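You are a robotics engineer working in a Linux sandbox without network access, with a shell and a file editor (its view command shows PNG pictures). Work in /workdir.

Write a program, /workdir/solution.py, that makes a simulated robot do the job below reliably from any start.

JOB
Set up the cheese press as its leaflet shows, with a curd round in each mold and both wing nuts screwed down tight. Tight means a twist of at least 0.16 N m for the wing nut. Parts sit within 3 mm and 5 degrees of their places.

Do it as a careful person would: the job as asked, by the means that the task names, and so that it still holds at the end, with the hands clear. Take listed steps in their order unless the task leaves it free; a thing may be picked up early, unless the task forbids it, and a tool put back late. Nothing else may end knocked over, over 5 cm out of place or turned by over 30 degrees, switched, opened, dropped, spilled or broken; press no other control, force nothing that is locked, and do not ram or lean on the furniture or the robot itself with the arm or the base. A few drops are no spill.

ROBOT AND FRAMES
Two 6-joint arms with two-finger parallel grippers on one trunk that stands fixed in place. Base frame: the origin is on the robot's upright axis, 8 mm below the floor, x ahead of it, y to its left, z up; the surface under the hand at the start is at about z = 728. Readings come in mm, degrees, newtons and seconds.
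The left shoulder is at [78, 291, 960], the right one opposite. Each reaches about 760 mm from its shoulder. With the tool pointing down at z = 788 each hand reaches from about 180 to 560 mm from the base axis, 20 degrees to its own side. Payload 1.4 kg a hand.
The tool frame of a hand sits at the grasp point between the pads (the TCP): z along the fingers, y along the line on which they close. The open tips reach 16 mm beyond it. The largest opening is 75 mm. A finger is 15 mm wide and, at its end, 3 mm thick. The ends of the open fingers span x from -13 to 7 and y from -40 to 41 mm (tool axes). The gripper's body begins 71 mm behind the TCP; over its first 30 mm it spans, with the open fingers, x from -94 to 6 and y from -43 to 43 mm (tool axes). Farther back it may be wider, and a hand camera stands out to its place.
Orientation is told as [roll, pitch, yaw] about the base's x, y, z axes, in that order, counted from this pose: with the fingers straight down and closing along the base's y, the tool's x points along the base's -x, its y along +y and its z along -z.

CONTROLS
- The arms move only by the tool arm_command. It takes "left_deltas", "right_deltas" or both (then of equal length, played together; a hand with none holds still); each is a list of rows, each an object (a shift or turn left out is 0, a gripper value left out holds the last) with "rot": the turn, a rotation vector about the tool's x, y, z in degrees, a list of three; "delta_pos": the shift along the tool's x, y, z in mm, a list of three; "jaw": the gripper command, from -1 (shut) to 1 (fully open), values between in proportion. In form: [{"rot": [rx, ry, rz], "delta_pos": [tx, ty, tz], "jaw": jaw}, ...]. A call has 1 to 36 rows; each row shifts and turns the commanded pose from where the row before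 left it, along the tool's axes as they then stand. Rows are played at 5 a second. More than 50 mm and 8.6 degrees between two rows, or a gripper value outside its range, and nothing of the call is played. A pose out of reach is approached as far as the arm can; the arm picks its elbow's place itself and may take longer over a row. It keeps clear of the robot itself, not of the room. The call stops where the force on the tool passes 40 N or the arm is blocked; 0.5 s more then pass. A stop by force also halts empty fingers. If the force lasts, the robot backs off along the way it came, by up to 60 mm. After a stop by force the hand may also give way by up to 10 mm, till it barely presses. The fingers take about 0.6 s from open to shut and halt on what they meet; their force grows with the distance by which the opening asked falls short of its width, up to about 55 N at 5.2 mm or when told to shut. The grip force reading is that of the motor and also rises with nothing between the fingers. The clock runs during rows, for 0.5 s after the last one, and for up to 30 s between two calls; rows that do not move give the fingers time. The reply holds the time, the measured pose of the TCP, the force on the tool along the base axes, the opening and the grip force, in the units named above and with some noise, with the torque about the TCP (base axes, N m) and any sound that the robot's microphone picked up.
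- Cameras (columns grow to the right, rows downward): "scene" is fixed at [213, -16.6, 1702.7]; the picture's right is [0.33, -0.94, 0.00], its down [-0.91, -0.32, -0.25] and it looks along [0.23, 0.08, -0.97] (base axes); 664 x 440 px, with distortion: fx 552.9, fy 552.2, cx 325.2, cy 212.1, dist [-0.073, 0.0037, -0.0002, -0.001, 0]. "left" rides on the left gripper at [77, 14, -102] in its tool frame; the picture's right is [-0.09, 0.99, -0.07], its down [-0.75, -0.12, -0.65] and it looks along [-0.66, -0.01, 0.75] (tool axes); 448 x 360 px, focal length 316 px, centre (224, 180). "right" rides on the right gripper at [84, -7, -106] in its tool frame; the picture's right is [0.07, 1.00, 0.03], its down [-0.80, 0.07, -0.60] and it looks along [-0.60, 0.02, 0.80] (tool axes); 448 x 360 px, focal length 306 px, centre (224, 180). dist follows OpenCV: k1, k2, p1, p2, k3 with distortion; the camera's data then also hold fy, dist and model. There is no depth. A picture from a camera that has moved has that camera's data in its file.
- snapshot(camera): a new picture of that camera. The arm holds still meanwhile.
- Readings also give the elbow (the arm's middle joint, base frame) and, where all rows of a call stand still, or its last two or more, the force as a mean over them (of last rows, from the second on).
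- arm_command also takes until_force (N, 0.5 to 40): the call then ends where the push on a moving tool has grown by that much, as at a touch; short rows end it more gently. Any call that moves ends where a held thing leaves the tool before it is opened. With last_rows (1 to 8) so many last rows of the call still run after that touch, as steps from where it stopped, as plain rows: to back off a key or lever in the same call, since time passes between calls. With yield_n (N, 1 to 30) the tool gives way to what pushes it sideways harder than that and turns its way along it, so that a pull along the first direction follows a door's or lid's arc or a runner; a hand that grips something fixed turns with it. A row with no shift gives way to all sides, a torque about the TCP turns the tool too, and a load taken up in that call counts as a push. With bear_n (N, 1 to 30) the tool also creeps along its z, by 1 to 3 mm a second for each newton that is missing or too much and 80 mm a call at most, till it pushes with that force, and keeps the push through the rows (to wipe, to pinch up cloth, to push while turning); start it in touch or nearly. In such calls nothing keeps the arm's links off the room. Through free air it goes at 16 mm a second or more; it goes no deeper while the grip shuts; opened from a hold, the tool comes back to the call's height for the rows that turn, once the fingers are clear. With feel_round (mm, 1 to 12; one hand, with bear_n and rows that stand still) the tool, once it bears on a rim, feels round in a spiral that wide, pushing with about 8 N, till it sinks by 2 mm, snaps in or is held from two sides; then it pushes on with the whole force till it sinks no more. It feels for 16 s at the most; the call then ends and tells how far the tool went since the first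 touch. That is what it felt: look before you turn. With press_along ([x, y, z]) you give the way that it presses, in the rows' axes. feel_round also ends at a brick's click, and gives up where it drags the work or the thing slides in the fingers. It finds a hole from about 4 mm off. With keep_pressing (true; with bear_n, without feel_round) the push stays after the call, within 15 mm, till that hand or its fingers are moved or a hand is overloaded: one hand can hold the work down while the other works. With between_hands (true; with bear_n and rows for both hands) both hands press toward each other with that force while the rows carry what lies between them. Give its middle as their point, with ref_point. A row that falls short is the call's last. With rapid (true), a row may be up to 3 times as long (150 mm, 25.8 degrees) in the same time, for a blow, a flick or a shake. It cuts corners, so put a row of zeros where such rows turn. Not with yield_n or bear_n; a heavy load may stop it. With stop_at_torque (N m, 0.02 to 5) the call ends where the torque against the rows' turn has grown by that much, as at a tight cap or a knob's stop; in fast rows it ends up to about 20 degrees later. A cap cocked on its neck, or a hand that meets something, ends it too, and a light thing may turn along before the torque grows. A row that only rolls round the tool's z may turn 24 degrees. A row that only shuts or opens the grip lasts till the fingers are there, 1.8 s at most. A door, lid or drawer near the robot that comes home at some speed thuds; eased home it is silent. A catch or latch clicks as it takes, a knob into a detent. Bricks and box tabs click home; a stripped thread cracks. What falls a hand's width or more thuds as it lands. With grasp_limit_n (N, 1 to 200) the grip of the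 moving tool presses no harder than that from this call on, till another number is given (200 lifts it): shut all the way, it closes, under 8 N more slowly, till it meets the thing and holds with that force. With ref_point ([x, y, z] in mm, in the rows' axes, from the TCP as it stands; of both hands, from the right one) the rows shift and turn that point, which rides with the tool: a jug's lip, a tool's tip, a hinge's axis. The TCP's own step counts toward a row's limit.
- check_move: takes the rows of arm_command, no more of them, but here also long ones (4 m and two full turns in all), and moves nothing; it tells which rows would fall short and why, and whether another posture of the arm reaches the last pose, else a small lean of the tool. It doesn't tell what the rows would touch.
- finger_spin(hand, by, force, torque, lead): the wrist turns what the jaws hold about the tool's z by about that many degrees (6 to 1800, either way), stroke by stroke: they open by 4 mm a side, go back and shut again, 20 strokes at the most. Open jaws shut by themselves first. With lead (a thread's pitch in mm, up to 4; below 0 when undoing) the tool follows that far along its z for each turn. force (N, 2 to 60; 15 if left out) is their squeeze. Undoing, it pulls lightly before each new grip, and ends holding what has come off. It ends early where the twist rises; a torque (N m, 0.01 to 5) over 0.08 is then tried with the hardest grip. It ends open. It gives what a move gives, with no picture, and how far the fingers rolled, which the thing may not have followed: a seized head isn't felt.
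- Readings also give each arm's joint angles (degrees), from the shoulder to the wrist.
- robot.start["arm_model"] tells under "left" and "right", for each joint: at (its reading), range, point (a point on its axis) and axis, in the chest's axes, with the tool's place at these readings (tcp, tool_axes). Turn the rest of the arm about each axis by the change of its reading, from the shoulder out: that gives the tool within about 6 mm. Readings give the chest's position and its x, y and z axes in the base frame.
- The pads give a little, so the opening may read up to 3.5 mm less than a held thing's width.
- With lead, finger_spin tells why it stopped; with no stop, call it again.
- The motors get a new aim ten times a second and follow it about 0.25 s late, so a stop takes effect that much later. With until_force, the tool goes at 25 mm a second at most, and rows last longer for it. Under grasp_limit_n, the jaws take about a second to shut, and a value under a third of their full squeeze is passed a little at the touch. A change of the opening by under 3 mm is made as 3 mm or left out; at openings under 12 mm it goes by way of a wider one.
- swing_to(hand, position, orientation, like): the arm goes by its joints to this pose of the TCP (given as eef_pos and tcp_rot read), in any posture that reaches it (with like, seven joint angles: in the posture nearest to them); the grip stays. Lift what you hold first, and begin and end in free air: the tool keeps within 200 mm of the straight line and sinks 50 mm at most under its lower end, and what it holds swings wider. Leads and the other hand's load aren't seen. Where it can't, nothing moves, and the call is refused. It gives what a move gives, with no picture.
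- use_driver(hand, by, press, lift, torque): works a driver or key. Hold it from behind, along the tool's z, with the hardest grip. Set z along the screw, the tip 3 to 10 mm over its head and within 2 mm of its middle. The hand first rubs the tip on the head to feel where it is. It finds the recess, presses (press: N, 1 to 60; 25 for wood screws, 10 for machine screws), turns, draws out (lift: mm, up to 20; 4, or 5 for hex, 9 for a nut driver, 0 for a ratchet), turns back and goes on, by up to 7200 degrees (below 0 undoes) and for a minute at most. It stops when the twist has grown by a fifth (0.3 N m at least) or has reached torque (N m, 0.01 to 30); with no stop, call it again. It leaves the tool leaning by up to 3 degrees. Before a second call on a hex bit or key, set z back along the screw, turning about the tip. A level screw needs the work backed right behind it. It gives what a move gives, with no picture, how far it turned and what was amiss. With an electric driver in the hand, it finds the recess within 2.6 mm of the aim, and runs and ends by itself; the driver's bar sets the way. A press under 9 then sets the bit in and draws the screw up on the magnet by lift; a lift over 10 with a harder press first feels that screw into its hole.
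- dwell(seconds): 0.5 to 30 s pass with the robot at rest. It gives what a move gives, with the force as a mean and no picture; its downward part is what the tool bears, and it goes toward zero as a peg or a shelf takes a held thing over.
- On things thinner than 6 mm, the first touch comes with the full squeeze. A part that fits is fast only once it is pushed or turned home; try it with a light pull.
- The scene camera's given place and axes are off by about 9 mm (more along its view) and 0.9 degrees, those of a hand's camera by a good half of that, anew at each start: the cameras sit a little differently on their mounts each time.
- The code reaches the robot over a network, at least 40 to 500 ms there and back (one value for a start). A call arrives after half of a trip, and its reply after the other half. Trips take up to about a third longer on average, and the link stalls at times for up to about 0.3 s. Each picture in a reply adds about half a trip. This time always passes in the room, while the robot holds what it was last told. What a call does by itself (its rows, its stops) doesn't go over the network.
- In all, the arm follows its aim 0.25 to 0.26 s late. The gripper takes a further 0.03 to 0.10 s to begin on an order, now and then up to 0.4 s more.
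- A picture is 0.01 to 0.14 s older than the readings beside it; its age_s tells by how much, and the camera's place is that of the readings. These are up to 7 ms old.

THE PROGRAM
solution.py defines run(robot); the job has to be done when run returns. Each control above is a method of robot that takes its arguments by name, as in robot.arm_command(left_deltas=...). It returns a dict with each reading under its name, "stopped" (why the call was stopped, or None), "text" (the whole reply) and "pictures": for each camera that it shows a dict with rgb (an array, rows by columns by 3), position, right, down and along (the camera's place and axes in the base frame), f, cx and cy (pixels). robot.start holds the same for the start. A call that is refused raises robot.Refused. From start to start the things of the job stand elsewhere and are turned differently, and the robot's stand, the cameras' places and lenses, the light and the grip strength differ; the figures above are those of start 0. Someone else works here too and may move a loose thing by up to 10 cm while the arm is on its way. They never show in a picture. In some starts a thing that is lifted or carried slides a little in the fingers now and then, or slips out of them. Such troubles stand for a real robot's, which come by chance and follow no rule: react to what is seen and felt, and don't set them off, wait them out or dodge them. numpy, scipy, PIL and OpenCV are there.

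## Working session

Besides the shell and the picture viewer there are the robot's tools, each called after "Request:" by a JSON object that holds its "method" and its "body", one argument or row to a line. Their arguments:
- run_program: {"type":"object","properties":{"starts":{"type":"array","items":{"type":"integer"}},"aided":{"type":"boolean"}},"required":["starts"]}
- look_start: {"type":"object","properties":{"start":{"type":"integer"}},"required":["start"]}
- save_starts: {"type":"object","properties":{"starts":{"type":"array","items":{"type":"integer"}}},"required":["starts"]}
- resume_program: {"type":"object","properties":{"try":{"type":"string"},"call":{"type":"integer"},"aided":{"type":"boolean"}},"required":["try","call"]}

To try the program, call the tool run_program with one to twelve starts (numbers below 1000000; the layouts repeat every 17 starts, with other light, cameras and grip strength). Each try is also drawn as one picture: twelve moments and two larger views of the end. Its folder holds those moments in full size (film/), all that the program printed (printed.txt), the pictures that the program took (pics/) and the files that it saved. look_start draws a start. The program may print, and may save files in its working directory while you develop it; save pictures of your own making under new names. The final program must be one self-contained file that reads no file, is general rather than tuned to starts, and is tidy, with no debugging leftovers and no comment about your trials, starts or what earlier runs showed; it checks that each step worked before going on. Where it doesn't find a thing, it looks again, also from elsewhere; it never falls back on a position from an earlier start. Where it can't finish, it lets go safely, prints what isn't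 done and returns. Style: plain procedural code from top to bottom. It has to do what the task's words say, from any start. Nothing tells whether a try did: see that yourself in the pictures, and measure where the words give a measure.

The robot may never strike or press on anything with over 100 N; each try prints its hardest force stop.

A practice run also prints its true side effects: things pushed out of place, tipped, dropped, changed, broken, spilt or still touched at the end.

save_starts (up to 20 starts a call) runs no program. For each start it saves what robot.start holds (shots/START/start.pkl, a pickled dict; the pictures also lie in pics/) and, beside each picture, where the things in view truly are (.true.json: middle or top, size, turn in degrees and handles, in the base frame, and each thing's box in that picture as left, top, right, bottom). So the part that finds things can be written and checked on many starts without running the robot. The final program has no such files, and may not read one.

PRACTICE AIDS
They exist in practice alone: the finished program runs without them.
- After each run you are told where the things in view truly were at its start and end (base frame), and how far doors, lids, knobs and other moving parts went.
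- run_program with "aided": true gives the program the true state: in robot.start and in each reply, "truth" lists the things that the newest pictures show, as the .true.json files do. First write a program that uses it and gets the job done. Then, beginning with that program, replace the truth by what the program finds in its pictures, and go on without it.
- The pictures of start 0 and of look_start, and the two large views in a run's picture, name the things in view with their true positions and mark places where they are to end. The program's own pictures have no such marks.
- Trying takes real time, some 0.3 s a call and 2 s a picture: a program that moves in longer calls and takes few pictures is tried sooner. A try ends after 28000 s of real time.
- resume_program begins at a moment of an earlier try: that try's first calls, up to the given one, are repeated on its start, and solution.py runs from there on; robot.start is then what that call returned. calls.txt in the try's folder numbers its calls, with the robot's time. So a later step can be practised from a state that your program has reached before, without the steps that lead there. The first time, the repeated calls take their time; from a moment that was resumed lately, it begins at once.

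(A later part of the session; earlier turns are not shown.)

```bash
cd /workdir; cat src/p5*; ls runs | tail -8; cat runs/050*230*/printed.txt 2>/dev/null | head -40
```

```text
# ---------------------------------------------------------------- finding the board and the parts

CELL = 3.0
PLAN = np.dstack(np.meshgrid(np.arange(120, 820, CELL), np.arange(-480, 480, CELL), indexing='ij'))
TABLE_HEIGHT = 728
# The score from which a fit counts: anywhere, and where the thing is expected.
FOUND, SEEN = 0.34, 0.26
# Turns logarithms of red, green and blue into brightness, redness and yellowness.
TONE = np.array([[1 / 3, 1, 0], [1 / 3, -1, 1], [1 / 3, 0, -1]], np.float32)


def at_height(places, height):
    return np.concatenate([places[..., :2], (np.zeros(places.shape[:-1]) + height)[..., None]], -1)


def tones_at(views, points):
    """What colour each view shows at an array (rows, columns) of points; NaN where it shows none."""
    tones = []
    for view in views:
        pixels = project(view, points)[0]
        shown = (sample(view['free'], pixels) > 0.9) & ~screened(points, view['pose'][:3, 3])
        tone = sample(view['colour'], pixels) @ TONE - ARMS[view['hand']]['cast']
        tones.append(np.where(shown[..., None], tone, np.nan))
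    return np.array(tones)


def share(flags, tones):
    """In what share of the views that show a place the flag is set."""
    return flags.sum(0) / (np.isfinite(tones[..., 0]).sum(0) + 0.5)


def board_guess(views, height):
    tones = tones_at(views, at_height(PLAN, height))
    centre = (abs(PLAN - [450, 0]) < [130, 200]).all(-1)
    usual = np.zeros((len(views), 1, 1, 3))
    for hand in HANDS:
        own = np.array([view['hand'] == hand for view in views])
        seen = tones[own][:, centre].reshape(-1, 3)
        usual[own] = np.median(seen[seen[:, 1] < np.nanmedian(seen[:, 1])], 0)
    like = share(norm((tones - usual) * [0.3, 1, 1], axis=-1) < 0.15, tones) > 0.4
    labels, _ = ndimage.label(ndimage.binary_opening(like, iterations=2))
    cells = PLAN[labels == 1 + np.bincount(labels.ravel())[1:].argmax()]
    place, sides, angle = cv2.minAreaRect(cells.astype(np.float32))
    board = new_thing('board', frame([*place, height], turn(Z * (angle + 90 * (sides[1] > sides[0])))))
    board['size'] = np.array([(max(sides) + CELL) / 550, (min(sides) + CELL) / 338, 1])
    return board


def find_board(views):
    """Fits the work board and turns the frame of reference so that the board lies level."""
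    loose = np.diag(np.square([20, 20, 20, 2, 2, 3, 0.05, 0.05, 0.01]))
    boards = [board_guess(views, TABLE_HEIGHT + rise) for rise in (-15, -5, 5, 15, 25)]
    for board in boards:
        fit([board], [loose], views, (9, 7, 6, 5, 4, 3, 3, 2, 2), 0.5)
    board = WORLD['board'] = max(boards, key=lambda thing: thing['score'])
    if board['score'] < FOUND:
        raise RuntimeError('the work board is not to be seen')
    place = board['pose'][:3, 3]
    WORLD['level'] = frame(place, turn(np.degrees(cross(board['pose'][:3, 2], Z)))) @ frame(-place)
    board['pose'] = WORLD['level'] @ board['pose']
    for view in views:
        locate_camera(view)
    top = at_height(PLAN, place[2])
    for hand in HANDS:
        tones = tones_at([view for view in views if view['hand'] == hand], top)
        ARMS[hand]['cast'] = np.nanmedian(tones[:, off_board(PLAN) < 0], (0, 1))


BOARD_THICKNESS = 12.0
COUNTS = {'base': 1, 'pan': 1, 'bar': 1, 'curd': 2, 'mold': 2, 'follower': 2, 'spring': 2, 'washer': 2, 'nut': 2}
BROAD = ('base', 'pan', 'curd', 'follower', 'bar')
# Each kind's tone against the board's, and how far it may differ from that.
TONES = {'base': ([-.1, .55, .58], [.6, .12, .28]), 'pan': ([.55, .2, .1], [.25, .09, .08]),
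         'bar': ([-.15, .56, .54], [.6, .11, .22]), 'curd': ([.1, .38, .77], [.7, .11, .22]),
         'mold': ([0, .25, .15], [.45, .07, .08]), 'follower': ([-.5, .6, .62], [.7, .11, .22]),
         'spring': ([-.8, -.25, -.45], [.6, .17, .15]), 'washer': ([-.9, .25, .05], [.38, .08, .07]),
         'nut': ([-.3, .24, .07], [.8, .08, .1])}
# The ways in which a kind can rest: its rotation, and after what turn about the upright it looks the same.
STANDING, LYING = (np.eye(3), 1), (turn(X * 90), 180)
PROPPED = [(turn(lean), 360) for lean in (17 * X, 34 * X, 12 * Y)]
RESTS = {'base': [(np.eye(3), 180)], 'pan': [(np.eye(3), 180)], 'bar': [(np.eye(3), 180), LYING],
         'curd': [STANDING, LYING], 'mold': [STANDING, LYING], 'spring': [STANDING, LYING],
         'follower': [STANDING, (turn(X * 112), 360)], 'washer': [STANDING],
         'nut': [(np.eye(3), 180), *[(turn(X * 90) @ turn(Z * roll), 360) for roll in (18, -18)],
                 (turn(X * 123), 360)]}


def is_round(kind):
    return RESTS[kind][0] is STANDING


def off_board(places):
    """How far places lie outside the board's outline; below zero on the board."""
    board = WORLD['board']
    local = (places[..., :2] - board['pose'][:2, 3]) @ board['pose'][:2, :2]
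    return (abs(local) - board['size'][:2] * [275, 169]).max(-1)


def ground(places):
    return WORLD['board']['pose'][2, 3] - BOARD_THICKNESS * (off_board(places) > 0)


def press():
    """The base, once it stands on its spot, and the parts that are set up on it."""
    return [thing for thing in WORLD['things'] if thing is WORLD['base'] or 'rides' in thing]


def support(places):
    """The height of what a loose thing would rest on: the press, or else the ground."""
    heights = ground(places)
    for part in press():
        pose = sized(part)
        local = (places[..., :2] - pose[:2, 3]) @ inv(pose[:2, :2]).T
        for piece in SHAPES[part['kind']]['solids'] if part['kind'] in BROAD else ():
            inside = section_distance(piece['section'], local) < 0
            heights = np.maximum(heights, inside * point(pose, piece['high'] * Z)[2])
    return heights


def likeness(kind, tones, leeway):
    """How much tones are like a kind's; how far a strong colour goes counts little."""
    usual, spread = TONES[kind]
    unlike = norm((np.clip(tones, 0.3 * tones - [9, .3, .4], 0.3 * tones + [9, .45, .55]) - usual) / spread, axis=-1)
    return np.nan_to_num(1 / (1 + (unlike / 2.3 / leeway) ** 6))


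def best_views(views, place, count):
    """The nearest views that show a place and its surroundings."""
    around = place + 20 * np.array([[X, -X, Y, -Y, 0 * X]])
    worth = np.array([sample(view['free'], project(view, around)[0]).mean() ** 2 / norm(view['pose'][:3, 3] - place)
                      * ~screened(place, view['pose'][:3, 3]) for view in views])
    return [views[k] for k in np.argsort(-worth)[:count] if worth[k] > 0]


def edge_maps(view):
    """For eight directions: how clearly an edge of that direction runs near each pixel."""
    if 'bins' not in view:
        field = view['edges'] * view['free'][..., None]
        maps = []
        for angle in np.arange(8) * np.pi / 4:
            here = np.maximum(field @ np.float32([np.cos(angle), np.sin(angle)]), 0) ** 2
            clear = here / (here + 2) * here / (dot(field, field) + 1e-9)
            maps.append(cv2.GaussianBlur(cv2.dilate(clear, np.ones((3, 3))), (0, 0), 1.0))
        view['bins'] = np.array(maps) - 0.7 * cv2.GaussianBlur(np.mean(maps, 0), (0, 0), 8)
        view['bins'] = np.where(view['free'] > 0, view['bins'], 0.15).astype(np.float16)
    return view['bins']


def match_shifts(thing, shifts, views):
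    """How well the thing's edges meet those of the pictures at each of many shifts."""
    number, local, ways = visible_edges(thing, views, ())
    pose, total, count = sized(thing), np.zeros(len(shifts)), 10
    for k, view in enumerate(views):
        own = np.flatnonzero(number == k)
        own = own[::len(own) // 40 + 1]
        rotation, maps = view['pose'][:3, :3], edge_maps(view)
        points = (carry(pose, local[own]) - view['pose'][:3, 3]) @ rotation
        normal = cross(points, ways[own] @ pose[:3, :3].T @ rotation)
        direction = np.round(np.arctan2(normal[:, 1], normal[:, 0]) * 8 / np.pi).astype(int) % 8
        x, y, z = (points.T[:, :, None] + (shifts @ rotation).T[:, None]).astype(np.float32)
        column = (x / z * view['f'] + view['centre'][0] + 0.5).astype(int).clip(0, maps.shape[2] - 1)
        row = (y / z * view['f'] + view['centre'][1] + 0.5).astype(int).clip(0, maps.shape[1] - 1)
        total += maps[direction[:, None], row, column].sum(0, np.float32)
        count += len(own)
    return total / count


def resting(kind, rotation, place):
    """A thing so turned, with its middle over a place and its lowest point at that place's height."""
    thing = new_thing(kind, frame(rotation=rotation))
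    lowest = carry(sized(thing), SHAPES[kind]['skin'])[:, 2].min()
    thing['pose'][:3, 3] = place - [*middle(thing)[:2], lowest]
    return thing


def guesses(kind, rests, cells, views):
    """The best ways to rest such a thing on one of some neighbouring cells."""
    centre = cells.mean(0)
    outward = unit(np.array([*(off_board(centre + np.eye(2)) - off_board(centre)), 0]))
    on_edge = abs(off_board(cells)) < 0.6 * SHAPES[kind]['reach']
    found = []
    for (rotation, period), lean in itertools.product(rests, (0, 14, 27)):
        places = at_height(cells, support(cells))
        if lean:
            places = at_height(cells[on_edge], WORLD['board']['pose'][2, 3] - BOARD_THICKNESS)
        if not len(places) or (lean and period > 1):
            continue
        for spin in np.arange(0, period, min(360 / SHAPES[kind]['reach'], 18)):
            thing = resting(kind, turn(cross(Z, outward) * lean) @ turn(Z * spin) @ rotation, places.mean(0))
            scores = match_shifts(thing, places - places.mean(0), views)
            thing['pose'][:3, 3] += places[scores.argmax()] - places.mean(0)
            thing['score'] = scores.max()
            found.append(thing)
    return sorted(found, key=lambda thing: -thing['score'])[:3]


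def coloured_right(thing, views, leeway):
    """In what share of the pictures the thing's inside has the colour of its kind."""
    skin = SHAPES[thing['kind']]['skin']
    inside = SHAPES[thing['kind']]['middle'] * 0.3 + skin * 0.7
    tones = tones_at(views, carry(sized(thing), inside)[None]).reshape(-1, 3)
    return share(likeness(thing['kind'], tones, leeway), tones)


def overlap(thing, others):
    skin = carry(sized(thing), SHAPES[thing['kind']]['skin'])
    return any(norm(middle(other) - middle(thing)) < 12 or (distance(other, skin) < 0).mean() > 0.12
               for other in others)


def bare_ground(views):
    """The cells of the plan in which some pictures show the plain board or table."""
    points = at_height(PLAN, ground(PLAN))
    tones = tones_at(views, points)
    beside = off_board(PLAN)
    table = np.nanmedian(tones[:, (beside > 8) & (beside < 30)], (0, 1))
    plain = norm((tones - (beside > 0)[..., None] * table) * [0.22, 1, 1], axis=-1) < 0.14
    for k, view in enumerate(views):
        busy = cv2.dilate(norm(view['edges'], axis=2), np.ones((5, 5)))
        plain[k] &= sample(busy, project(view, points)[0]) < 1.5
    return share(plain, tones)


def detect(kind, views, area, others, leeway):
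    """The things of a kind that the views show in an area of the plan, the likeliest first.

    A leeway over 1 lets the colour differ more, and be seen in less of a place; a wide one lets it lie propped up.
    """
    height = {'nut': 7, 'follower': 12}.get(kind, min(SHAPES[kind]['middle'][2], 22))
    points = at_height(PLAN, support(PLAN) + height)
    tones = tones_at(views, points)
    breadth = {'base': 22, 'pan': 16, 'bar': 7, 'curd': 7, 'mold': 8, 'follower': 6}.get(kind, 2)
    likely = area & (ndimage.gaussian_filter(share(likeness(kind, tones, leeway), tones), breadth / CELL)
                     > (0.35 if breadth == 2 else 0.55) / leeway ** 2)
    for other in others:
        likely[likely] = distance(other, points[likely]) > 3
    cells, rough = PLAN[likely], []
    tiles = np.unique(cells // 60, axis=0, return_inverse=True)[1].ravel()
    for tile in np.unique(tiles):
        near = best_views(views, points[likely][tiles == tile].mean(0), 6)
        rough += guesses(kind, RESTS[kind] + PROPPED * (leeway > 1.6), cells[tiles == tile], near) if near else []
    rough = sorted(rough, key=lambda thing: -thing['score'])[:20]
    for thing in rough:
        near = best_views(views, middle(thing), 10)
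        thing['rough'] = thing['score']
        fit([thing], [freedom(6, 3, 8, 10, WORLD['doubt'])], near, CLOSE, others=others)
        thing['colour'] = coloured_right(thing, near, leeway)
        thing['worth'] = (thing['score'] + thing['rough']) / 2 * min(1, 0.4 + thing['colour'])
        thing['views'] = near[:6]
    found = []
    for thing in sorted(rough, key=lambda thing: -thing['worth']):
        if not overlap(thing, [*others, *found]):
            found.append(thing)
    return found


048_start220
049_start220
050_start226
050_start227
050_start228
050_start229
050_start230
050_start231
Mishap: the left camera cannot look there.
Mishap: no hand gets at a nut.
Mishap: the nut is not on its rod.
Mishap: the nut is not on its rod.
Mishap: the nut is not on its rod.
Mishap: the nut is not on its rod.
Mishap: the nut is not on its rod.
Mishap: the nut is not on its rod.
Mishap: the nut is not on its rod.
Mishap: the nut is not on its rod.
Not done: the right nut
```

```bash
cd /workdir; cat src/p7*
```

```text
# ---------------------------------------------------------------- looking, taking and putting down

SQUEEZE = {'curd': 3, 'mold': 15, 'spring': 20, 'follower': 30, 'washer': 30, 'nut': 30}
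WEIGHT = {'base': 5.35, 'bar': 0.75, 'pan': 0.5, 'curd': 0.6}
TIPPING = {'curd': 24, 'mold': 24, 'follower': 24, 'spring': 16, 'washer': 24, 'nut': 16}
# The worth of a grip that will do, and of one that is hardly to be used.
FAIR, POOR = -14, -24
SLACK = (14, 9)
LIFT = [frame(), frame(35 * Z)]
RAKED = 80


def park(hand):
    if abs(ARMS[hand]['posture'] - PARKED[hand]).max() > 5:
        travel(hand, PARKED[hand], rest=0)


def vantage(hand, place, distances, slopes, appeal):
    """Brings the hand's camera to look at a place; appeal rates the directions of view."""
    options = np.array(list(itertools.product(distances, slopes, range(-130, 131, 10), (-25, 0, 25))))
    cameras = np.array([frame(place, turn(Z * bearing) @ turn(Y * (slope - 90)) @ DOWN @ turn(Z * (roll + 90)))
                        @ frame(-far * Z, turn(X * -8)) for far, slope, bearing, roll in options])
    postures = posture_for(hand, cameras @ inv(mount(hand)))
    good = room(hand, postures) > 1
    options, eyes, postures = options[good], cameras[good, :3, 3], postures[good]
    gaps = clearance(hand, postures, ARMS[hand]['width'], lying_about()) if good.any() else np.zeros(1)
    if gaps.max() < 5:
        raise RuntimeError(f'the {hand} camera cannot look there')
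    worth = appeal(unit(place - eyes)) - 30 * np.exp(-gaps / 8) - options[:, 0] / 100 - abs(options[:, 3]) / 80
    balls, radii = arm_balls(OTHER[hand], ARMS[OTHER[hand]]['posture'], ARMS[OTHER[hand]]['width'], False)
    beyond = np.maximum((balls - place) @ unit(eyes - place).T, 30)
    aside = norm(balls[:, None] - place - beyond[..., None] * unit(eyes - place), axis=-1) - radii[:, None]
    worth += np.clip(aside.min(0), -10, 15) / 8 - 6 * screened(place - 30 * X, eyes)
    for thing in lying_about():
        if distance(thing, place[None])[0] > 12:
            worth -= 2 * hides(thing, np.tile(place, (len(eyes), 1)), eyes)
    goals = []
    for _ in range(4):
        goals.append(postures[worth.argmax()])
        worth -= 10 * (abs(postures - goals[-1]).max(1) < 30)
    travel(hand, *goals, rest=3)


def take_stock(views):
    """Finds all parts that aren't known to be on the press: the base, then those that show plainly, then the rest."""
    bare = bare_ground(views)
    area = (off_board(PLAN) < 110) & (bare < 0.8)
    known = press()
    rounds = itertools.product(((1, 0.42), (1, 0.31), (1.3, 0.31), (1.8, 0.31)), COUNTS)
    for (leeway, least), kind in sorted(rounds, key=lambda entry: entry[1] != 'base'):
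        wanted = COUNTS[kind] - sum(thing['kind'] == kind for thing in known)
        if wanted:
            known += [thing for thing in detect(kind, views, area, known, leeway)[:wanted] if thing['worth'] > least]
        if kind == 'base' and known and WORLD['doubt'] > 0.01:
            WORLD.update(scale=known[0]['size'][0], doubt=1e-5)
    WORLD['things'] = sorted(known, key=lambda thing: list(COUNTS).index(thing['kind']))
    map_clutter(bare)


def find_again(hand, thing):
    """Looks from four sides for a thing that isn't where it was."""
    place, views, sights = middle(thing), [], [X]
    place[2] = support(place) + 10
    for _ in range(4):
        vantage(hand, place, (290, 340), (45, 60, 75), lambda sight: 4 * cdist(sight, sights).min(1))
        views.append(look(hand))
        sights = [unit(place - view['pose'][:3, 3]) for view in views]
    align(views)
    area = (norm(PLAN - place[:2], axis=-1) < 130) & (off_board(PLAN) < 120) & (bare_ground(views) < 0.7)
    found = detect(thing['kind'], views, area, lying_about(thing), 1.5)
    log('found', *[(middle(one), '%.0f %.2f' % (tilt(one['pose']), one['worth'])) for one in found[:2]], show=(views, found[:1] or [thing]))
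    if not found or found[0]['worth'] < (SEEN if norm((middle(found[0]) - place)[:2]) < 25 else FOUND):
        raise RuntimeError(f'a {thing["kind"]} is not where it was')
    thing.update(found[0])


def still_there(hand, thing, least):
    """Takes a picture of a loose thing and, if it shows about where it should, corrects its pose."""
    view, trial, others = look(hand), dict(thing), lying_about(thing)
    refit(trial, freedom(4, 1, 2, 4, blur(thing)), [view], 0.3, others, 0.45)
    if trial['shown'][0] < 10:
        return True
    earlier = [dict(old, pose=shifted(old['pose'], middle(trial) - middle(thing))) for old in thing['views'][-6:]]
    refit(trial, freedom(2, 2, 6, 8, blur(thing)), [*earlier, view], [2] * len(earlier) + [0.3], others, 0.4, NEAR)
    toppled = dict(trial)
    refit(toppled, freedom(2, 1, 14, 14), [view], 0.3, others, 0.55)
    if toppled['scores'][0] > trial['scores'][-1] + 0.12 and toppled['score'] > 0.42:
        trial, earlier = toppled, []
    log('still', thing['kind'], middle(trial) - middle(thing), trial['scores'], trial['shown'][-1], '%.3f' % (trial['size'][0] / WORLD['scale']), show=([view], [trial]))
    if trial['scores'][-1] < least:
        return False
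    thing.update(trial, views=[*earlier, view])
    return True


def rate_picking(thing, things):
    """For each hand and grip: the tool's pose and how well the thing can be picked up so from among the things."""
    for awkward in (0, 1):
        thing['awkward'] = awkward
        tools, worth = zip(*[rate_grips(hand, thing, [thing['pose']], (), SLACK[awkward], things) for hand in HANDS])
        worth = worth - grips(thing)[2]
        if worth.max() > POOR:
            break
    return np.array(tools), worth


def best_of(worth):
    return np.unravel_index(worth.argmax(), worth.shape)


def arrive(hand, tool, within):
    """Slides to a pose, and corrects while the tool rests too far from it."""
    for _ in range(3):
        stopped = slide(hand, tool)
        if stopped or norm(tool[:3, 3] - ARMS[hand]['tool'][:3, 3]) < within:
            return stopped
    return None


def blur(thing):
    """By what share blurred edges may make a thing look smaller or larger."""
    return 0.25 / SHAPES[thing['kind']]['reach']


def grip_freedom(hand):
    """How a held thing may differ from where it is thought to be: by sliding along the pads, and in depth."""
    tool, thing = ARMS[hand]['tool'], ARMS[hand]['held']
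    turns = np.vstack([tool[:3, :3].T * [[2], [5], [3]], thing['pose'][:3, 2] * 7 * (thing['kind'] == 'base')])
    moves = np.vstack([np.c_[tool[:3, :3].T * [[2.5], [1], [1.5]], np.zeros((3, 3))],
                       np.c_[np.radians(cross(turns, middle(thing) - tool[:3, 3])), turns]])
    deeper = np.r_[(thing['pose'] - tool @ mount(hand))[:3, 3], 0, 0, 0, 1, 1, 1] * blur(thing)
    return block_diag(moves.T @ moves, freedom(0, 0, 0, 0, blur(thing))[6:, 6:]) + np.outer(deeper, deeper)


def refit(thing, spread, views, slack, others, enough, reaches=WIDE):
    """Fits a thing from its last pose and, while that scores too little, from poses round about."""
    chance, best, pivot = np.random.default_rng(0), dict(merit=-1), middle(thing)
    axis = thing['pose'][:3, 2] * is_round(thing['kind'])
    for number in range(20):
        shift, rotation, grow = chance.multivariate_normal(np.zeros(9), spread * number / 5).reshape(3, 3)
        move = frame(pivot + shift, turn(rotation - axis * (axis @ rotation))) @ frame(-pivot)
        trial = dict(thing, pose=move @ thing['pose'], size=thing['size'] * (1 + grow))
        fit([trial], [spread], views, reaches, slack, [other for other in others if other is not thing])
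        change = np.r_[middle(trial) - pivot, turn_of(trial['pose'][:3, :3] @ thing['pose'][:3, :3].T)]
        trial['merit'] = trial['score'] - min(change @ inv(spread[:6, :6]) @ change / 200, 0.1)
        if trial['merit'] > best['merit'] + 0.03:
            best = trial
        if best['merit'] > enough:
            break
    thing.update(best)


def watch(hand, place, count, sights=()):
    """Pictures of a place from the hand's camera, from directions that differ from each other."""
    views, sights = [], [-Z, *sights]
    for _ in range(count):
        vantage(hand, place, (280, 330, 390), (20, 30, 45, 60, 75), lambda sight: 4 * cdist(sight, sights).min(1))
        views.append(look(hand))
        sights.append(unit(place - views[-1]['pose'][:3, 3]))
    return views


def close_on(hand, thing, width):
    """Shuts the fingers; the thing is held if they stop at its width."""
    arm = ARMS[hand]
    set_jaws(hand, 0, SQUEEZE.get(thing['kind'], 200))
    log('closed', thing['kind'], arm['width'], width)
    if not max(width - (12 if thing['kind'] == 'curd' else 5), 0.5) < arm['width'] < width + 4:
        return False
    arm.update(held=thing, hold=inv(arm['tool']) @ thing['pose'], grip_width=arm['width'], slid=0, firm=True,
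               load=WEIGHT.get(thing['kind'], 0) * WORLD['scale'] ** 3)
    return True


def check_width(hand):
    arm = ARMS[hand]
    if arm['width'] < max(arm['grip_width'] - 5, 0.4 * arm['grip_width']):
        kind = arm['held']['kind']
        arm.update(held=None, load=0)
        raise RuntimeError(f'the {kind} slipped out of the fingers')


def fit_in_fingers(hand, views, slack, others):
    """Fits the held thing where it was in the fingers or, if that scores little, where it may have slid to."""
    thing, closing, trials = ARMS[hand]['held'], ARMS[hand]['tool'][:3, 1], []
    for sunk in range(0, 21, 5):
        trials.append(dict(thing, pose=shifted(thing['pose'], sunk * (closing * closing[2] - Z))))
        refit(trials[-1], grip_freedom(hand), views, slack, others, 0.55)
        trials[-1]['merit'] -= 0.08 * (sunk > 0)
        if trials[0]['merit'] > 0.55:
            break
    thing.update(max(trials, key=lambda trial: trial['merit']))


def keep_grip(hand, view):
    """Notes how the thing sits in the fingers. One that has slid far is no longer held safely."""
    arm = ARMS[hand]
    before, arm['hold'] = arm['hold'], mount(hand) @ inv(view['fitted']) @ arm['held']['pose']
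    arm['slid'] = arm['slid'] + (arm['hold'] @ inv(before))[:3, 3]
    if arm['firm'] and norm(arm['slid']) > 8:
        arm['firm'] = False
        raise RuntimeError(f'the {arm["held"]["kind"]} slid in the fingers')


def check_grip(hand, views=()):
    """Measures how the thing sits in the fingers, in a new picture, which it gives, and in other views."""
    check_width(hand)
    views = [look(hand), *views]
    arm, thing, before = ARMS[hand], ARMS[hand]['held'], ARMS[hand]['held']['pose']  # dev
    fit_in_fingers(hand, views, [0.1] + [1.5] * (len(views) - 1), lying_about())
    log('grip', thing['kind'], (thing['pose'] - before)[:3, 3] @ arm['tool'][:3, :3], turn_of(thing['pose'][:3, :3] @ before[:3, :3].T) @ arm['tool'][:3, :3], thing['scores'], thing['shown'], show=(views, [thing]))
    keep_grip(hand, views[0])
    return views[0]


def fits_in(hand, thing, grip):
    """Whether the way in to a grip is still free, now that the thing's pose is better known."""
    tool, opening = thing['pose'] @ grip, ARMS[hand]['opening']
    postures = posture_for(hand, np.array([within_reach(hand, shifted(tool, back * way_out(tool)))
                                           for back in (0, 15, 30, 45)]))
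    points, radii = arm_balls(hand, postures, opening, False)
    return (clearance(hand, postures[:1], opening, [], False)[0] > -11
            and all((distance(other, points) - radii).min() > -6 for other in lying_about(thing)))


def reach_for(hand, thing, tool, width, least):
    """Goes to a grip under the eye of the hand's camera and shuts the fingers. Gives whether they hold the thing.

    A thing that scores less than least on the way there counts as moved.
    """
    arm, grip, back = ARMS[hand], inv(thing['pose']) @ tool, way_out(tool)
    arm['opening'] = min(max(width + 24, 55), OPENING)
    travel(hand, posture_for(hand, shifted(tool, 45 * back)), rest=3)
    arm['opening'] = min(width + SLACK[thing['awkward']], OPENING)
    if still_there(hand, thing, least) and fits_in(hand, thing, grip):
        slide(hand, shifted(thing['pose'] @ grip, 16 * back))
        if still_there(hand, thing, least) and fits_in(hand, thing, grip):
            arrive(hand, thing['pose'] @ grip, 2)
            log('at', (inv(thing['pose'] @ grip) @ arm['tool'])[:3, 3], show=(thing['views'][-1:], [thing]))
            if norm((thing['pose'] @ grip - arm['tool'])[:3, 3]) < 9 and close_on(hand, thing, width):
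                arm['hold'][1, 3] -= point(arm['hold'] @ grip, 10 * Z)[1]
                return True
            set_jaws(hand, width + 14)
        slide(hand, shifted(tool, 45 * back))
    arm['opening'] = OPENING
    return False


def wing_grip():
    place, depth, rotation, _, _ = HANDLES['nut'][0]
    return grip_on(np.array(place) * WORLD['scale'], depth, rotation)


def meeting_postures(giver, turns, spare):
    """Both arms' postures at and short of a nut so turned, wherever they reach it, with the taker's grip."""
    taker, arm, options = OTHER[giver], ARMS[giver], []
    heights = WORLD['board']['pose'][2, 3] + [130, 200, 270]
    for grip in symmetries(arm['held']) @ wing_grip():
        for place in itertools.product(range(280, 461, 60), range(-120, 121, 60), heights):
            giving, taking = (posture_for(hand, (frame(place) @ turns @ tool)[:, None] @ [frame(), frame(-45 * Z)])
                              for hand, tool in ((giver, inv(arm['hold'])), (taker, grip)))
            good = np.minimum(room(giver, giving), room(taker, taking)).min(1) > spare
            options += [(a, b, grip) for a, b in zip(giving[good], taking[good])]
    return sorted(options, key=lambda option: norm(np.array(option[:2]) - HOME))


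def meeting(giver):
    """A posture in which a hand offers its nut to the other one, and that one's grip on it."""
    taker, arm = OTHER[giver], ARMS[giver]
    for step, leans, spare in ((30, (20, 45, 70), 10), (15, range(10, 101, 15), 5)):
        turns = [frame(rotation=turn(Z * bearing) @ turn(Y * lean) @ turn(Z * spin))
                 for bearing in range(0, 360, step) for lean in leans for spin in range(0, 360, step)]
        for giving, taking, grip in meeting_postures(giver, np.array(turns), spare):
            arm['ahead'] = [giving[0]]
            gaps = np.r_[clearance(giver, giving, 30, lying_about()), clearance(taker, taking, 60, lying_about())]
            arm['ahead'] = []
            if (gaps > [25, 25, 4, 20]).all():
                return giving[0], grip
    raise RuntimeError('the hands find no place to meet')


def hand_over(giver):
    """Passes a nut that was picked up on its side to the other hand, which takes it by the wing tips."""
    taker, arm = OTHER[giver], ARMS[giver]
    nut, (posture, grip) = arm['held'], meeting(giver)
    travel(giver, posture, rest=3)
    for _ in range(3):
        nut['views'] = [check_grip(giver)]
        arm['held'] = None
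        try:
            taken = reach_for(taker, nut, nut['pose'] @ grip, WING_SPAN * WORLD['scale'], 0.15)
        finally:
            arm['held'] = None if ARMS[taker]['held'] else nut
        if taken:
            set_jaws(giver, arm['width'] + 12)
            slide(giver, arm['tool'] @ frame(-45 * Z))
            set_jaws(giver, OPENING)
            check_grip(taker, [look(giver)])
            park(giver)
            return taker
    raise RuntimeError('the hands could not pass the nut')


def to_pass_on(thing):
    """Which grips hold a nut by its faces, so that it has to be passed to the other hand."""
    return grips(thing)[1] == OVER_HUB * WORLD['scale']


def better_raked(thing, worth):
    """Whether a thing is small, and so far off that its best grip, of that worth, is not to be trusted."""
    far, size = norm((middle(thing) - shoulder(nearer_hand(middle(thing))))[:2]), SHAPES[thing['kind']]['reach']
    return thing.get('raked', 0) < 3 and (far > 450 and size < 50 if worth == -np.inf else far > 630 and size < 28)


def rake(thing):
    """Draws a thing toward the nearer shoulder under the shut fingers. Gives whether there was a way to."""
    before = middle(thing)
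    hand = nearer_hand(before)
    away = unit((before - shoulder(hand)) * [1, 1, 0])
    place = at_height(before, ground(before - 6 * away) + 3)
    past = away * ((carry(sized(thing), SHAPES[thing['kind']]['skin']) - place) @ (away + Z) + 4).max()
    options = np.array(list(itertools.product((0.4, 0.6, 0.8, 1), range(20, 58, 3), (-90, 0, 90))))
    tools = np.array([grip_on(place + share * past, 15, turn(Z * heading(away)) @ turn(Y * -pitch) @ turn(Z * roll))
                      for share, pitch, roll in options])
    stages = [move @ shifted(tools, -pull * away) for move in LIFT for pull in (0, RAKED)]
    worth = rate_tools(hand, stages, 0, lying_about(thing)) + options @ [10, -0.1, 0]
    log('rake', thing['kind'], place, hand, options[worth.argmax()], '%.1f' % worth.max(), norm(past))
    if worth.max() == -np.inf:
        return False
    tool, thing['raked'] = tools[worth.argmax()], thing.get('raked', 0) + 1
    park(OTHER[hand])
    ARMS[hand]['opening'] = 45
    travel(hand, posture_for(hand, LIFT[1] @ tool), rest=3)
    if still_there(hand, thing, SEEN):
        set_jaws(hand, 0, 15)
        for pull, rise in ((0, -2), (RAKED, -2), (RAKED - 8, 35)):
            slide(hand, shifted(tool, middle(thing) - before - pull * away + rise * Z), 5, free=False)
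            log('raking', (ARMS[hand]['tool'] - tool)[:3, 3], ARMS[hand]['force'])
        thing['pose'] = shifted(thing['pose'], -0.8 * RAKED * away)
    ARMS[hand]['opening'] = OPENING
    find_again(hand, thing)
    return True


def take(thing, tools, worth):
    """Picks a thing up with the best of the rated grips. Gives the hand that has it, or else looks for it anew."""
    side, number = best_of(worth)
    hand, tool = HANDS[side], tools[side, number]
    log('take', thing['kind'], middle(thing), 'tilt %.0f' % tilt(thing['pose']), hand, number, '%.1f' % worth.max(), tool[:3, 2], 'AWKWARD' * thing['awkward'])
    if better_raked(thing, worth.max()) and rake(thing):
        return None
    if worth.max() == -np.inf:
        raise RuntimeError(f'no hand gets at a {thing["kind"]}')
    park(OTHER[hand])
    ARMS[hand]['tried'].append(tool)
    if not reach_for(hand, thing, tool, grips(thing)[1][number], np.clip(0.72 * thing['score'], 0.3, 0.45)):
        find_again(hand, thing)
        return None
    thing['source'] = thing['pose']
    slide(hand, shifted(ARMS[hand]['tool'], 16 * unit(Z + thing['awkward'] * 3 * way_out(tool))), 6, rest=0)
    slide(hand, shifted(tool, 45 * way_out(tool)))
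    check_grip(hand)
    ARMS[hand]['tried'].pop()
    return hand_over(hand) if to_pass_on(thing)[number] else hand


def best_goal(hand, goals, moves):
    """Of the goals and their likes, the one that suits the way in which the thing is held; None if none does."""
    arm = ARMS[hand]
    copies = (np.array(goals)[:, None] @ symmetries(arm['held'])).reshape(-1, 4, 4)
    worth = rate_tools(hand, [move @ copies @ inv(arm['hold']) for move in moves], arm['width'] + 9, lying_about())
    log('goal', hand, '%.1f' % worth.max(), copies[worth.argmax()][:3, 3])
    return copies[worth.argmax()] if worth.max() > -np.inf else None


def relax(hand):
    """Takes the strain off the arm, so that it neither presses nor jumps when the fingers open."""
    send(hand, subdivide(hand, [ARMS[hand]['command'], ARMS[hand]['angles']], 15))


def let_go(hand, rise):
    arm = ARMS[hand]
    relax(hand)
    arm['held'].update(views=[], squash=np.eye(4), size=np.full(3, WORLD['scale']))
    arm.update(held=None, load=0, sag=np.zeros(6))
    set_jaws(hand, arm['width'] + 10 + 5 * (arm['width'] > 30))
    slide(hand, shifted(arm['tool'], rise * Z), 20)
    arm['ahead'] = []


def put_down(hand, goal, settled):
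    """Carries the held thing to a pose on the board and leaves it to settle into a second one."""
    arm, thing = ARMS[hand], ARMS[hand]['held']
    travel(hand, posture_for(hand, within_reach(hand, shifted(goal, 35 * Z) @ inv(arm['hold']))))
    check_grip(hand, watch(OTHER[hand], thing['pose'][:3, 3], thing['kind'] == 'base'))
    slide(hand, shifted(goal, 30 * Z) @ inv(arm['hold']), 6, rest=0)
    arrive(hand, shifted(goal, 8 * Z) @ inv(arm['hold']), 4)
    left = np.inf
    for depth in (2, 7, 12, 17):
        slide(hand, shifted(goal, -depth * Z) @ inv(arm['hold']), 4, free=False)
        log('down', (thing['pose'] - goal)[:3, 3], arm['force'])
        before, left = left, (thing['pose'] - goal)[2, 3]
        if left < 2.5 or before - 0.5 < left < 7.5:
            break
    if left > 7.5:
        raise RuntimeError(f'the {thing["kind"]} does not come down')
    let_go(hand, 35)
    set_jaws(hand, OPENING)
    thing.update(pose=settled, views=[look(hand), look(OTHER[hand])])
    refit(thing, freedom(4, 1, 1, 5), thing['views'], 1, lying_about(), 0.5)
    log('moved', thing['kind'], (thing['pose'] - settled)[:3, 3], turn_of(thing['pose'][:3, :3] @ settled[:3, :3].T), thing['scores'], thing['shown'], show=(thing['views'], [thing]))
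    if thing['score'] < (SEEN if thing['kind'] == 'nut' else FOUND):
        find_again(hand, thing)


def footprint(thing, poses):
    skin = SHAPES[thing['kind']]['skin']
    return carry(poses, skin[skin[:, 2] < (25 if thing['kind'] == 'nut' else 3)][::2] * thing['size'] + 4 * Z)


def spots_on_board(spins, step):
    cells = PLAN[::step, ::step].reshape(-1, 2)
    cells = cells[(off_board(cells) < -20) & (cells[:, 0] > 235)]
    return np.array([frame(place, turn(Z * spin)) for spin in spins for place in at_height(cells, ground(cells))])


def free_spots(thing, base, takers):
    """Poses on the board in which a thing has room, and their worth: away from the base, near one of the takers."""
    poses = spots_on_board(range(0, RESTS[thing['kind']][0][1], 15), 4)
    feet = footprint(thing, poses)
    gaps = np.where(off_board(feet).max(1) < 40, on_map('to_clutter', feet).min(1) - 15, 0)
    for other in [base, *lying_about(thing)]:
        under = carry(inv(poses), middle(other)[None])[:, 0] * [1, 1, 0] + 2 * Z
        gaps = np.min([gaps, distance(other, feet).min(1), distance(dict(thing, pose=np.eye(4)), under)], 0)
    if gaps.max() <= 5:
        raise RuntimeError(f'there is no room for the {thing["kind"]}')
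    poses, gaps = poses[gaps > 5], gaps[gaps > 5]
    places = poses[:, :3, 3]
    far = cdist(places[:, :2], [shoulder(hand)[:2] for hand in takers]).min(1)
    worth = (-20 * np.exp(-gaps / 15) - np.maximum(far - 420, 0) / 10 - norm(places - middle(thing), axis=1) / 150
             - np.maximum(290 - places[:, 0], 0) * SHAPES[thing['kind']]['reach'] / 200
             - np.maximum(110 - distance(base, places), 0) / 7 - np.maximum(off_board(places) + 40, 0) / 6)
    order = np.argsort(-worth)
    chosen = np.r_[order[:40], np.random.default_rng(0).permutation(order[40:])[:6000 // len(symmetries(thing))]]
    return poses[chosen], worth[chosen] - worth.max()


def ways_to_rest(thing, closing):
    """How a thing can be left on a spot: a handicap, the poses to let go in, and those that it settles into.

    One that is held by its faces is laid on its side; any other is stood up, a little tipped if need be.
    """
    kind, upright = thing['kind'], symmetries(thing)
    if abs(closing[2]) > 0.7:
        lying = np.vstack([resting(kind, turn(Z * spin) @ rotation, 0 * Z)['pose'] @ upright
                           for rotation, _ in RESTS[kind][1:3] for spin in range(0, 360, 90)])
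        return [(0, lying, lying)]
    skin, most, ways = SHAPES[kind]['skin'] * thing['size'], TIPPING.get(kind, 0), []
    for angle in sorted(range(-most, most + 1, 8), key=abs):
        tipped = upright @ frame(rotation=turn(closing * angle))
        feet = skin[carry(tipped, skin)[..., 2].argmin(1), None]
        ways.append((abs(angle) / 3, shifted(tipped, carry(upright - tipped, feet)[:, 0]), upright))
    return ways


def best_spot(hand, thing, grip, width, spots):
    """The best of the free spots for a thing that is held so: its worth, the pose to let go in, the settled one."""
    best = -np.inf, None, None
    for handicap, *poses in ways_to_rest(thing, grip[:3, 1]):
        if best[0] > -handicap - 3:
            break
        goals, settled = (spots[0][:, None] @ pose for pose in poses)
        tools = goals.reshape(-1, 4, 4) @ grip
        worth = rate_tools(hand, [move @ tools for move in LIFT], width + 9, lying_about(thing))
        worth = worth.reshape(goals.shape[:2]) + spots[1][:, None] - handicap
        if worth.max() > best[0]:
            best = worth.max(), goals[best_of(worth)], settled[best_of(worth)]
    return best


def rate_moving(thing, picking, spots):
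    """For the most promising hands and grips: how well the thing can be taken to one of the free spots so."""
    (holds, widths, _), passed = grips(thing), to_pass_on(thing)
    worth, left = np.full(picking.shape, -np.inf), picking.copy()
    for _ in range(30):
        side, number = best_of(left)
        if left.max() <= worth.max() + 3:
            break
        if passed[number]:
            putting = best_spot(HANDS[1 - side], thing, wing_grip(), WING_SPAN, spots)[0]
        else:
            putting = best_spot(HANDS[side], thing, holds[number], widths[number], spots)[0]
        worth[side, number] = left.max() + putting
        left[side, number] = -np.inf
    return worth


def put_aside(hand, spots):
    arm = ARMS[hand]
    worth, goal, settled = best_spot(hand, arm['held'], inv(arm['hold']), arm['width'], spots)
    if worth == -np.inf:
        raise RuntimeError(f'there is no way to put the {arm["held"]["kind"]} down')
    log('spots', arm['held']['kind'], hand, '%.0f' % worth, goal[:2, 3], 'tipped %.0f' % norm(turn_of(goal[:3, :3] @ settled[:3, :3].T)))
    put_down(hand, goal, settled)


def move_aside(thing, base):
    for _ in range(5):
        tools, picking = rate_picking(thing, lying_about())
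        spots = free_spots(thing, base, HANDS)
        hand = take(thing, tools, rate_moving(thing, picking, spots))
        if hand:
            return put_aside(hand, spots)
    raise RuntimeError(f'a {thing["kind"]} could not be picked up')


def fetch(thing, goals, moves, enough):
    """Gets a thing into a hand that can bring it to one of the goals. Gives that hand and goal.

    Where no grip that is good enough suits both places, the thing is first stood on a better spot.
    A nut is held true enough only if it is taken standing, from straight above, by its wing tips.
    """
    for _ in range(7):
        tools, picking = rate_picking(thing, lying_about())
        _, widths, handicaps = grips(thing)
        nut, lying = thing['kind'] == 'nut', abs(thing['pose'][2, 2]) < 0.7
        true = (widths == WING_SPAN * WORLD['scale']) & (handicaps <= 1) if nut else True
        putting = np.array([rate_grips(hand, thing, goals, moves, 8, lying_about(thing), wanted & true)[1]
                            for hand, wanted in zip(HANDS, np.isfinite(picking) | (handicaps < 2))])
        takers = np.array(HANDS)[(putting - handicaps).max(1) >= (putting - handicaps).max() - 3]
        worth, spots = np.where(nut and tilt(thing['pose']) > 8, -np.inf, picking + putting), None
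        log('direct', '%.1f' % worth.max())
        if worth.max() < enough:
            free = free_spots(thing, WORLD['things'][0], takers)
            detour = rate_moving(thing, picking, free)
            if detour.max() > worth.max() + (-12 if lying else 2):
                worth, spots = detour, free
        hand = take(thing, tools, worth)
        goal = best_goal(hand, goals, moves) if hand and not spots else None
        if goal is not None:
            return hand, goal
        if hand:
            put_aside(hand, spots or free_spots(thing, WORLD['things'][0], takers))
            enough -= 8 * bool(spots)
    raise RuntimeError(f'a {thing["kind"]} could not be picked up')
```

```bash
cd /workdir; cat runs/050_start227/printed.txt; echo; wc -l runs/050_start230/calls.txt; ls runs/050_start230 runs/050_start227; cat dev/build.py; head -c 600 runs/050_start230/calls.txt
```

```text
Mishap: matmul: Input operand 1 has a mismatch in its core dimension 0, with gufunc signature (n?,k),(k,m?)->(n?,m?) (size 3 is different from 0).
Mishap: matmul: Input operand 1 has a mismatch in its core dimension 0, with gufunc signature (n?,k),(k,m?)->(n?,m?) (size 3 is different from 0).
The press is set up and both wing nuts are tight.

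1537 runs/050_start230/calls.txt
runs/050_start227:
calls.txt
film.png
printed.txt
solution.py

runs/050_start230:
calls.txt
film.png
printed.txt
solution.py
# usage: build.py [dev files] [from=run_start:ck] [upto=n]
import glob,sys,re
o=dict(a.split('=') for a in sys.argv[1:] if '=' in a); X=[a for a in sys.argv[1:] if '=' not in a]
src=''.join(open(f).read() for f in sorted(glob.glob('/workdir/src/p*.py')))
R=None
if 'from' in o:
    d,c=o['from'].split(':'); d=sorted(glob.glob('/workdir/runs/*'+d+'*'))[-1]; R=f'{d}/ck{c}.pkl'
    print(d,re.findall(r'ck%s=\d+'%c,open(d+'/log.txt').read()))
if X: src+=f'RESUME={R!r}; UPTO={o.get("upto",26)}; MISHAPS={o.get("mis",3)}\n'
for x in X: src+=open(f'/workdir/dev/{x}.py').read()+'\n\n'
src=src.rstrip('\n')+'\n'
compile(src,'solution.py','exec'); open('/workdir/solution.py','w').write(src); print(src.count('\n'),'lines')
1 1.8 s arm_command
2 3.4 s arm_command
3 4.9 s arm_command
4 5.0 s snapshot
5 8.0 s arm_command
6 8.0 s snapshot
7 10.6 s arm_command
8 10.7 s snapshot
9 12.7 s arm_command
10 12.8 s snapshot
11 15.3 s arm_command
12 15.4 s snapshot
13 19.4 s arm_command
14 19.5 s snapshot
15 23.7 s arm_command
16 23.7 s snapshot
17 25.9 s arm_command
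18 26.0 s snapshot
19 29.4 s arm_command
20 29.4 s snapshot
21 31.9 s arm_command
22 31.9 s snapshot
23 34.3 s arm_command
24 34.4 s snapshot
25 37.4 s arm_command
26 37.4 s snapshot
27 39.5 s arm_command
28 41.0 s arm_command
29 41.1 s snapshot
30 44.1 s arm_co
```

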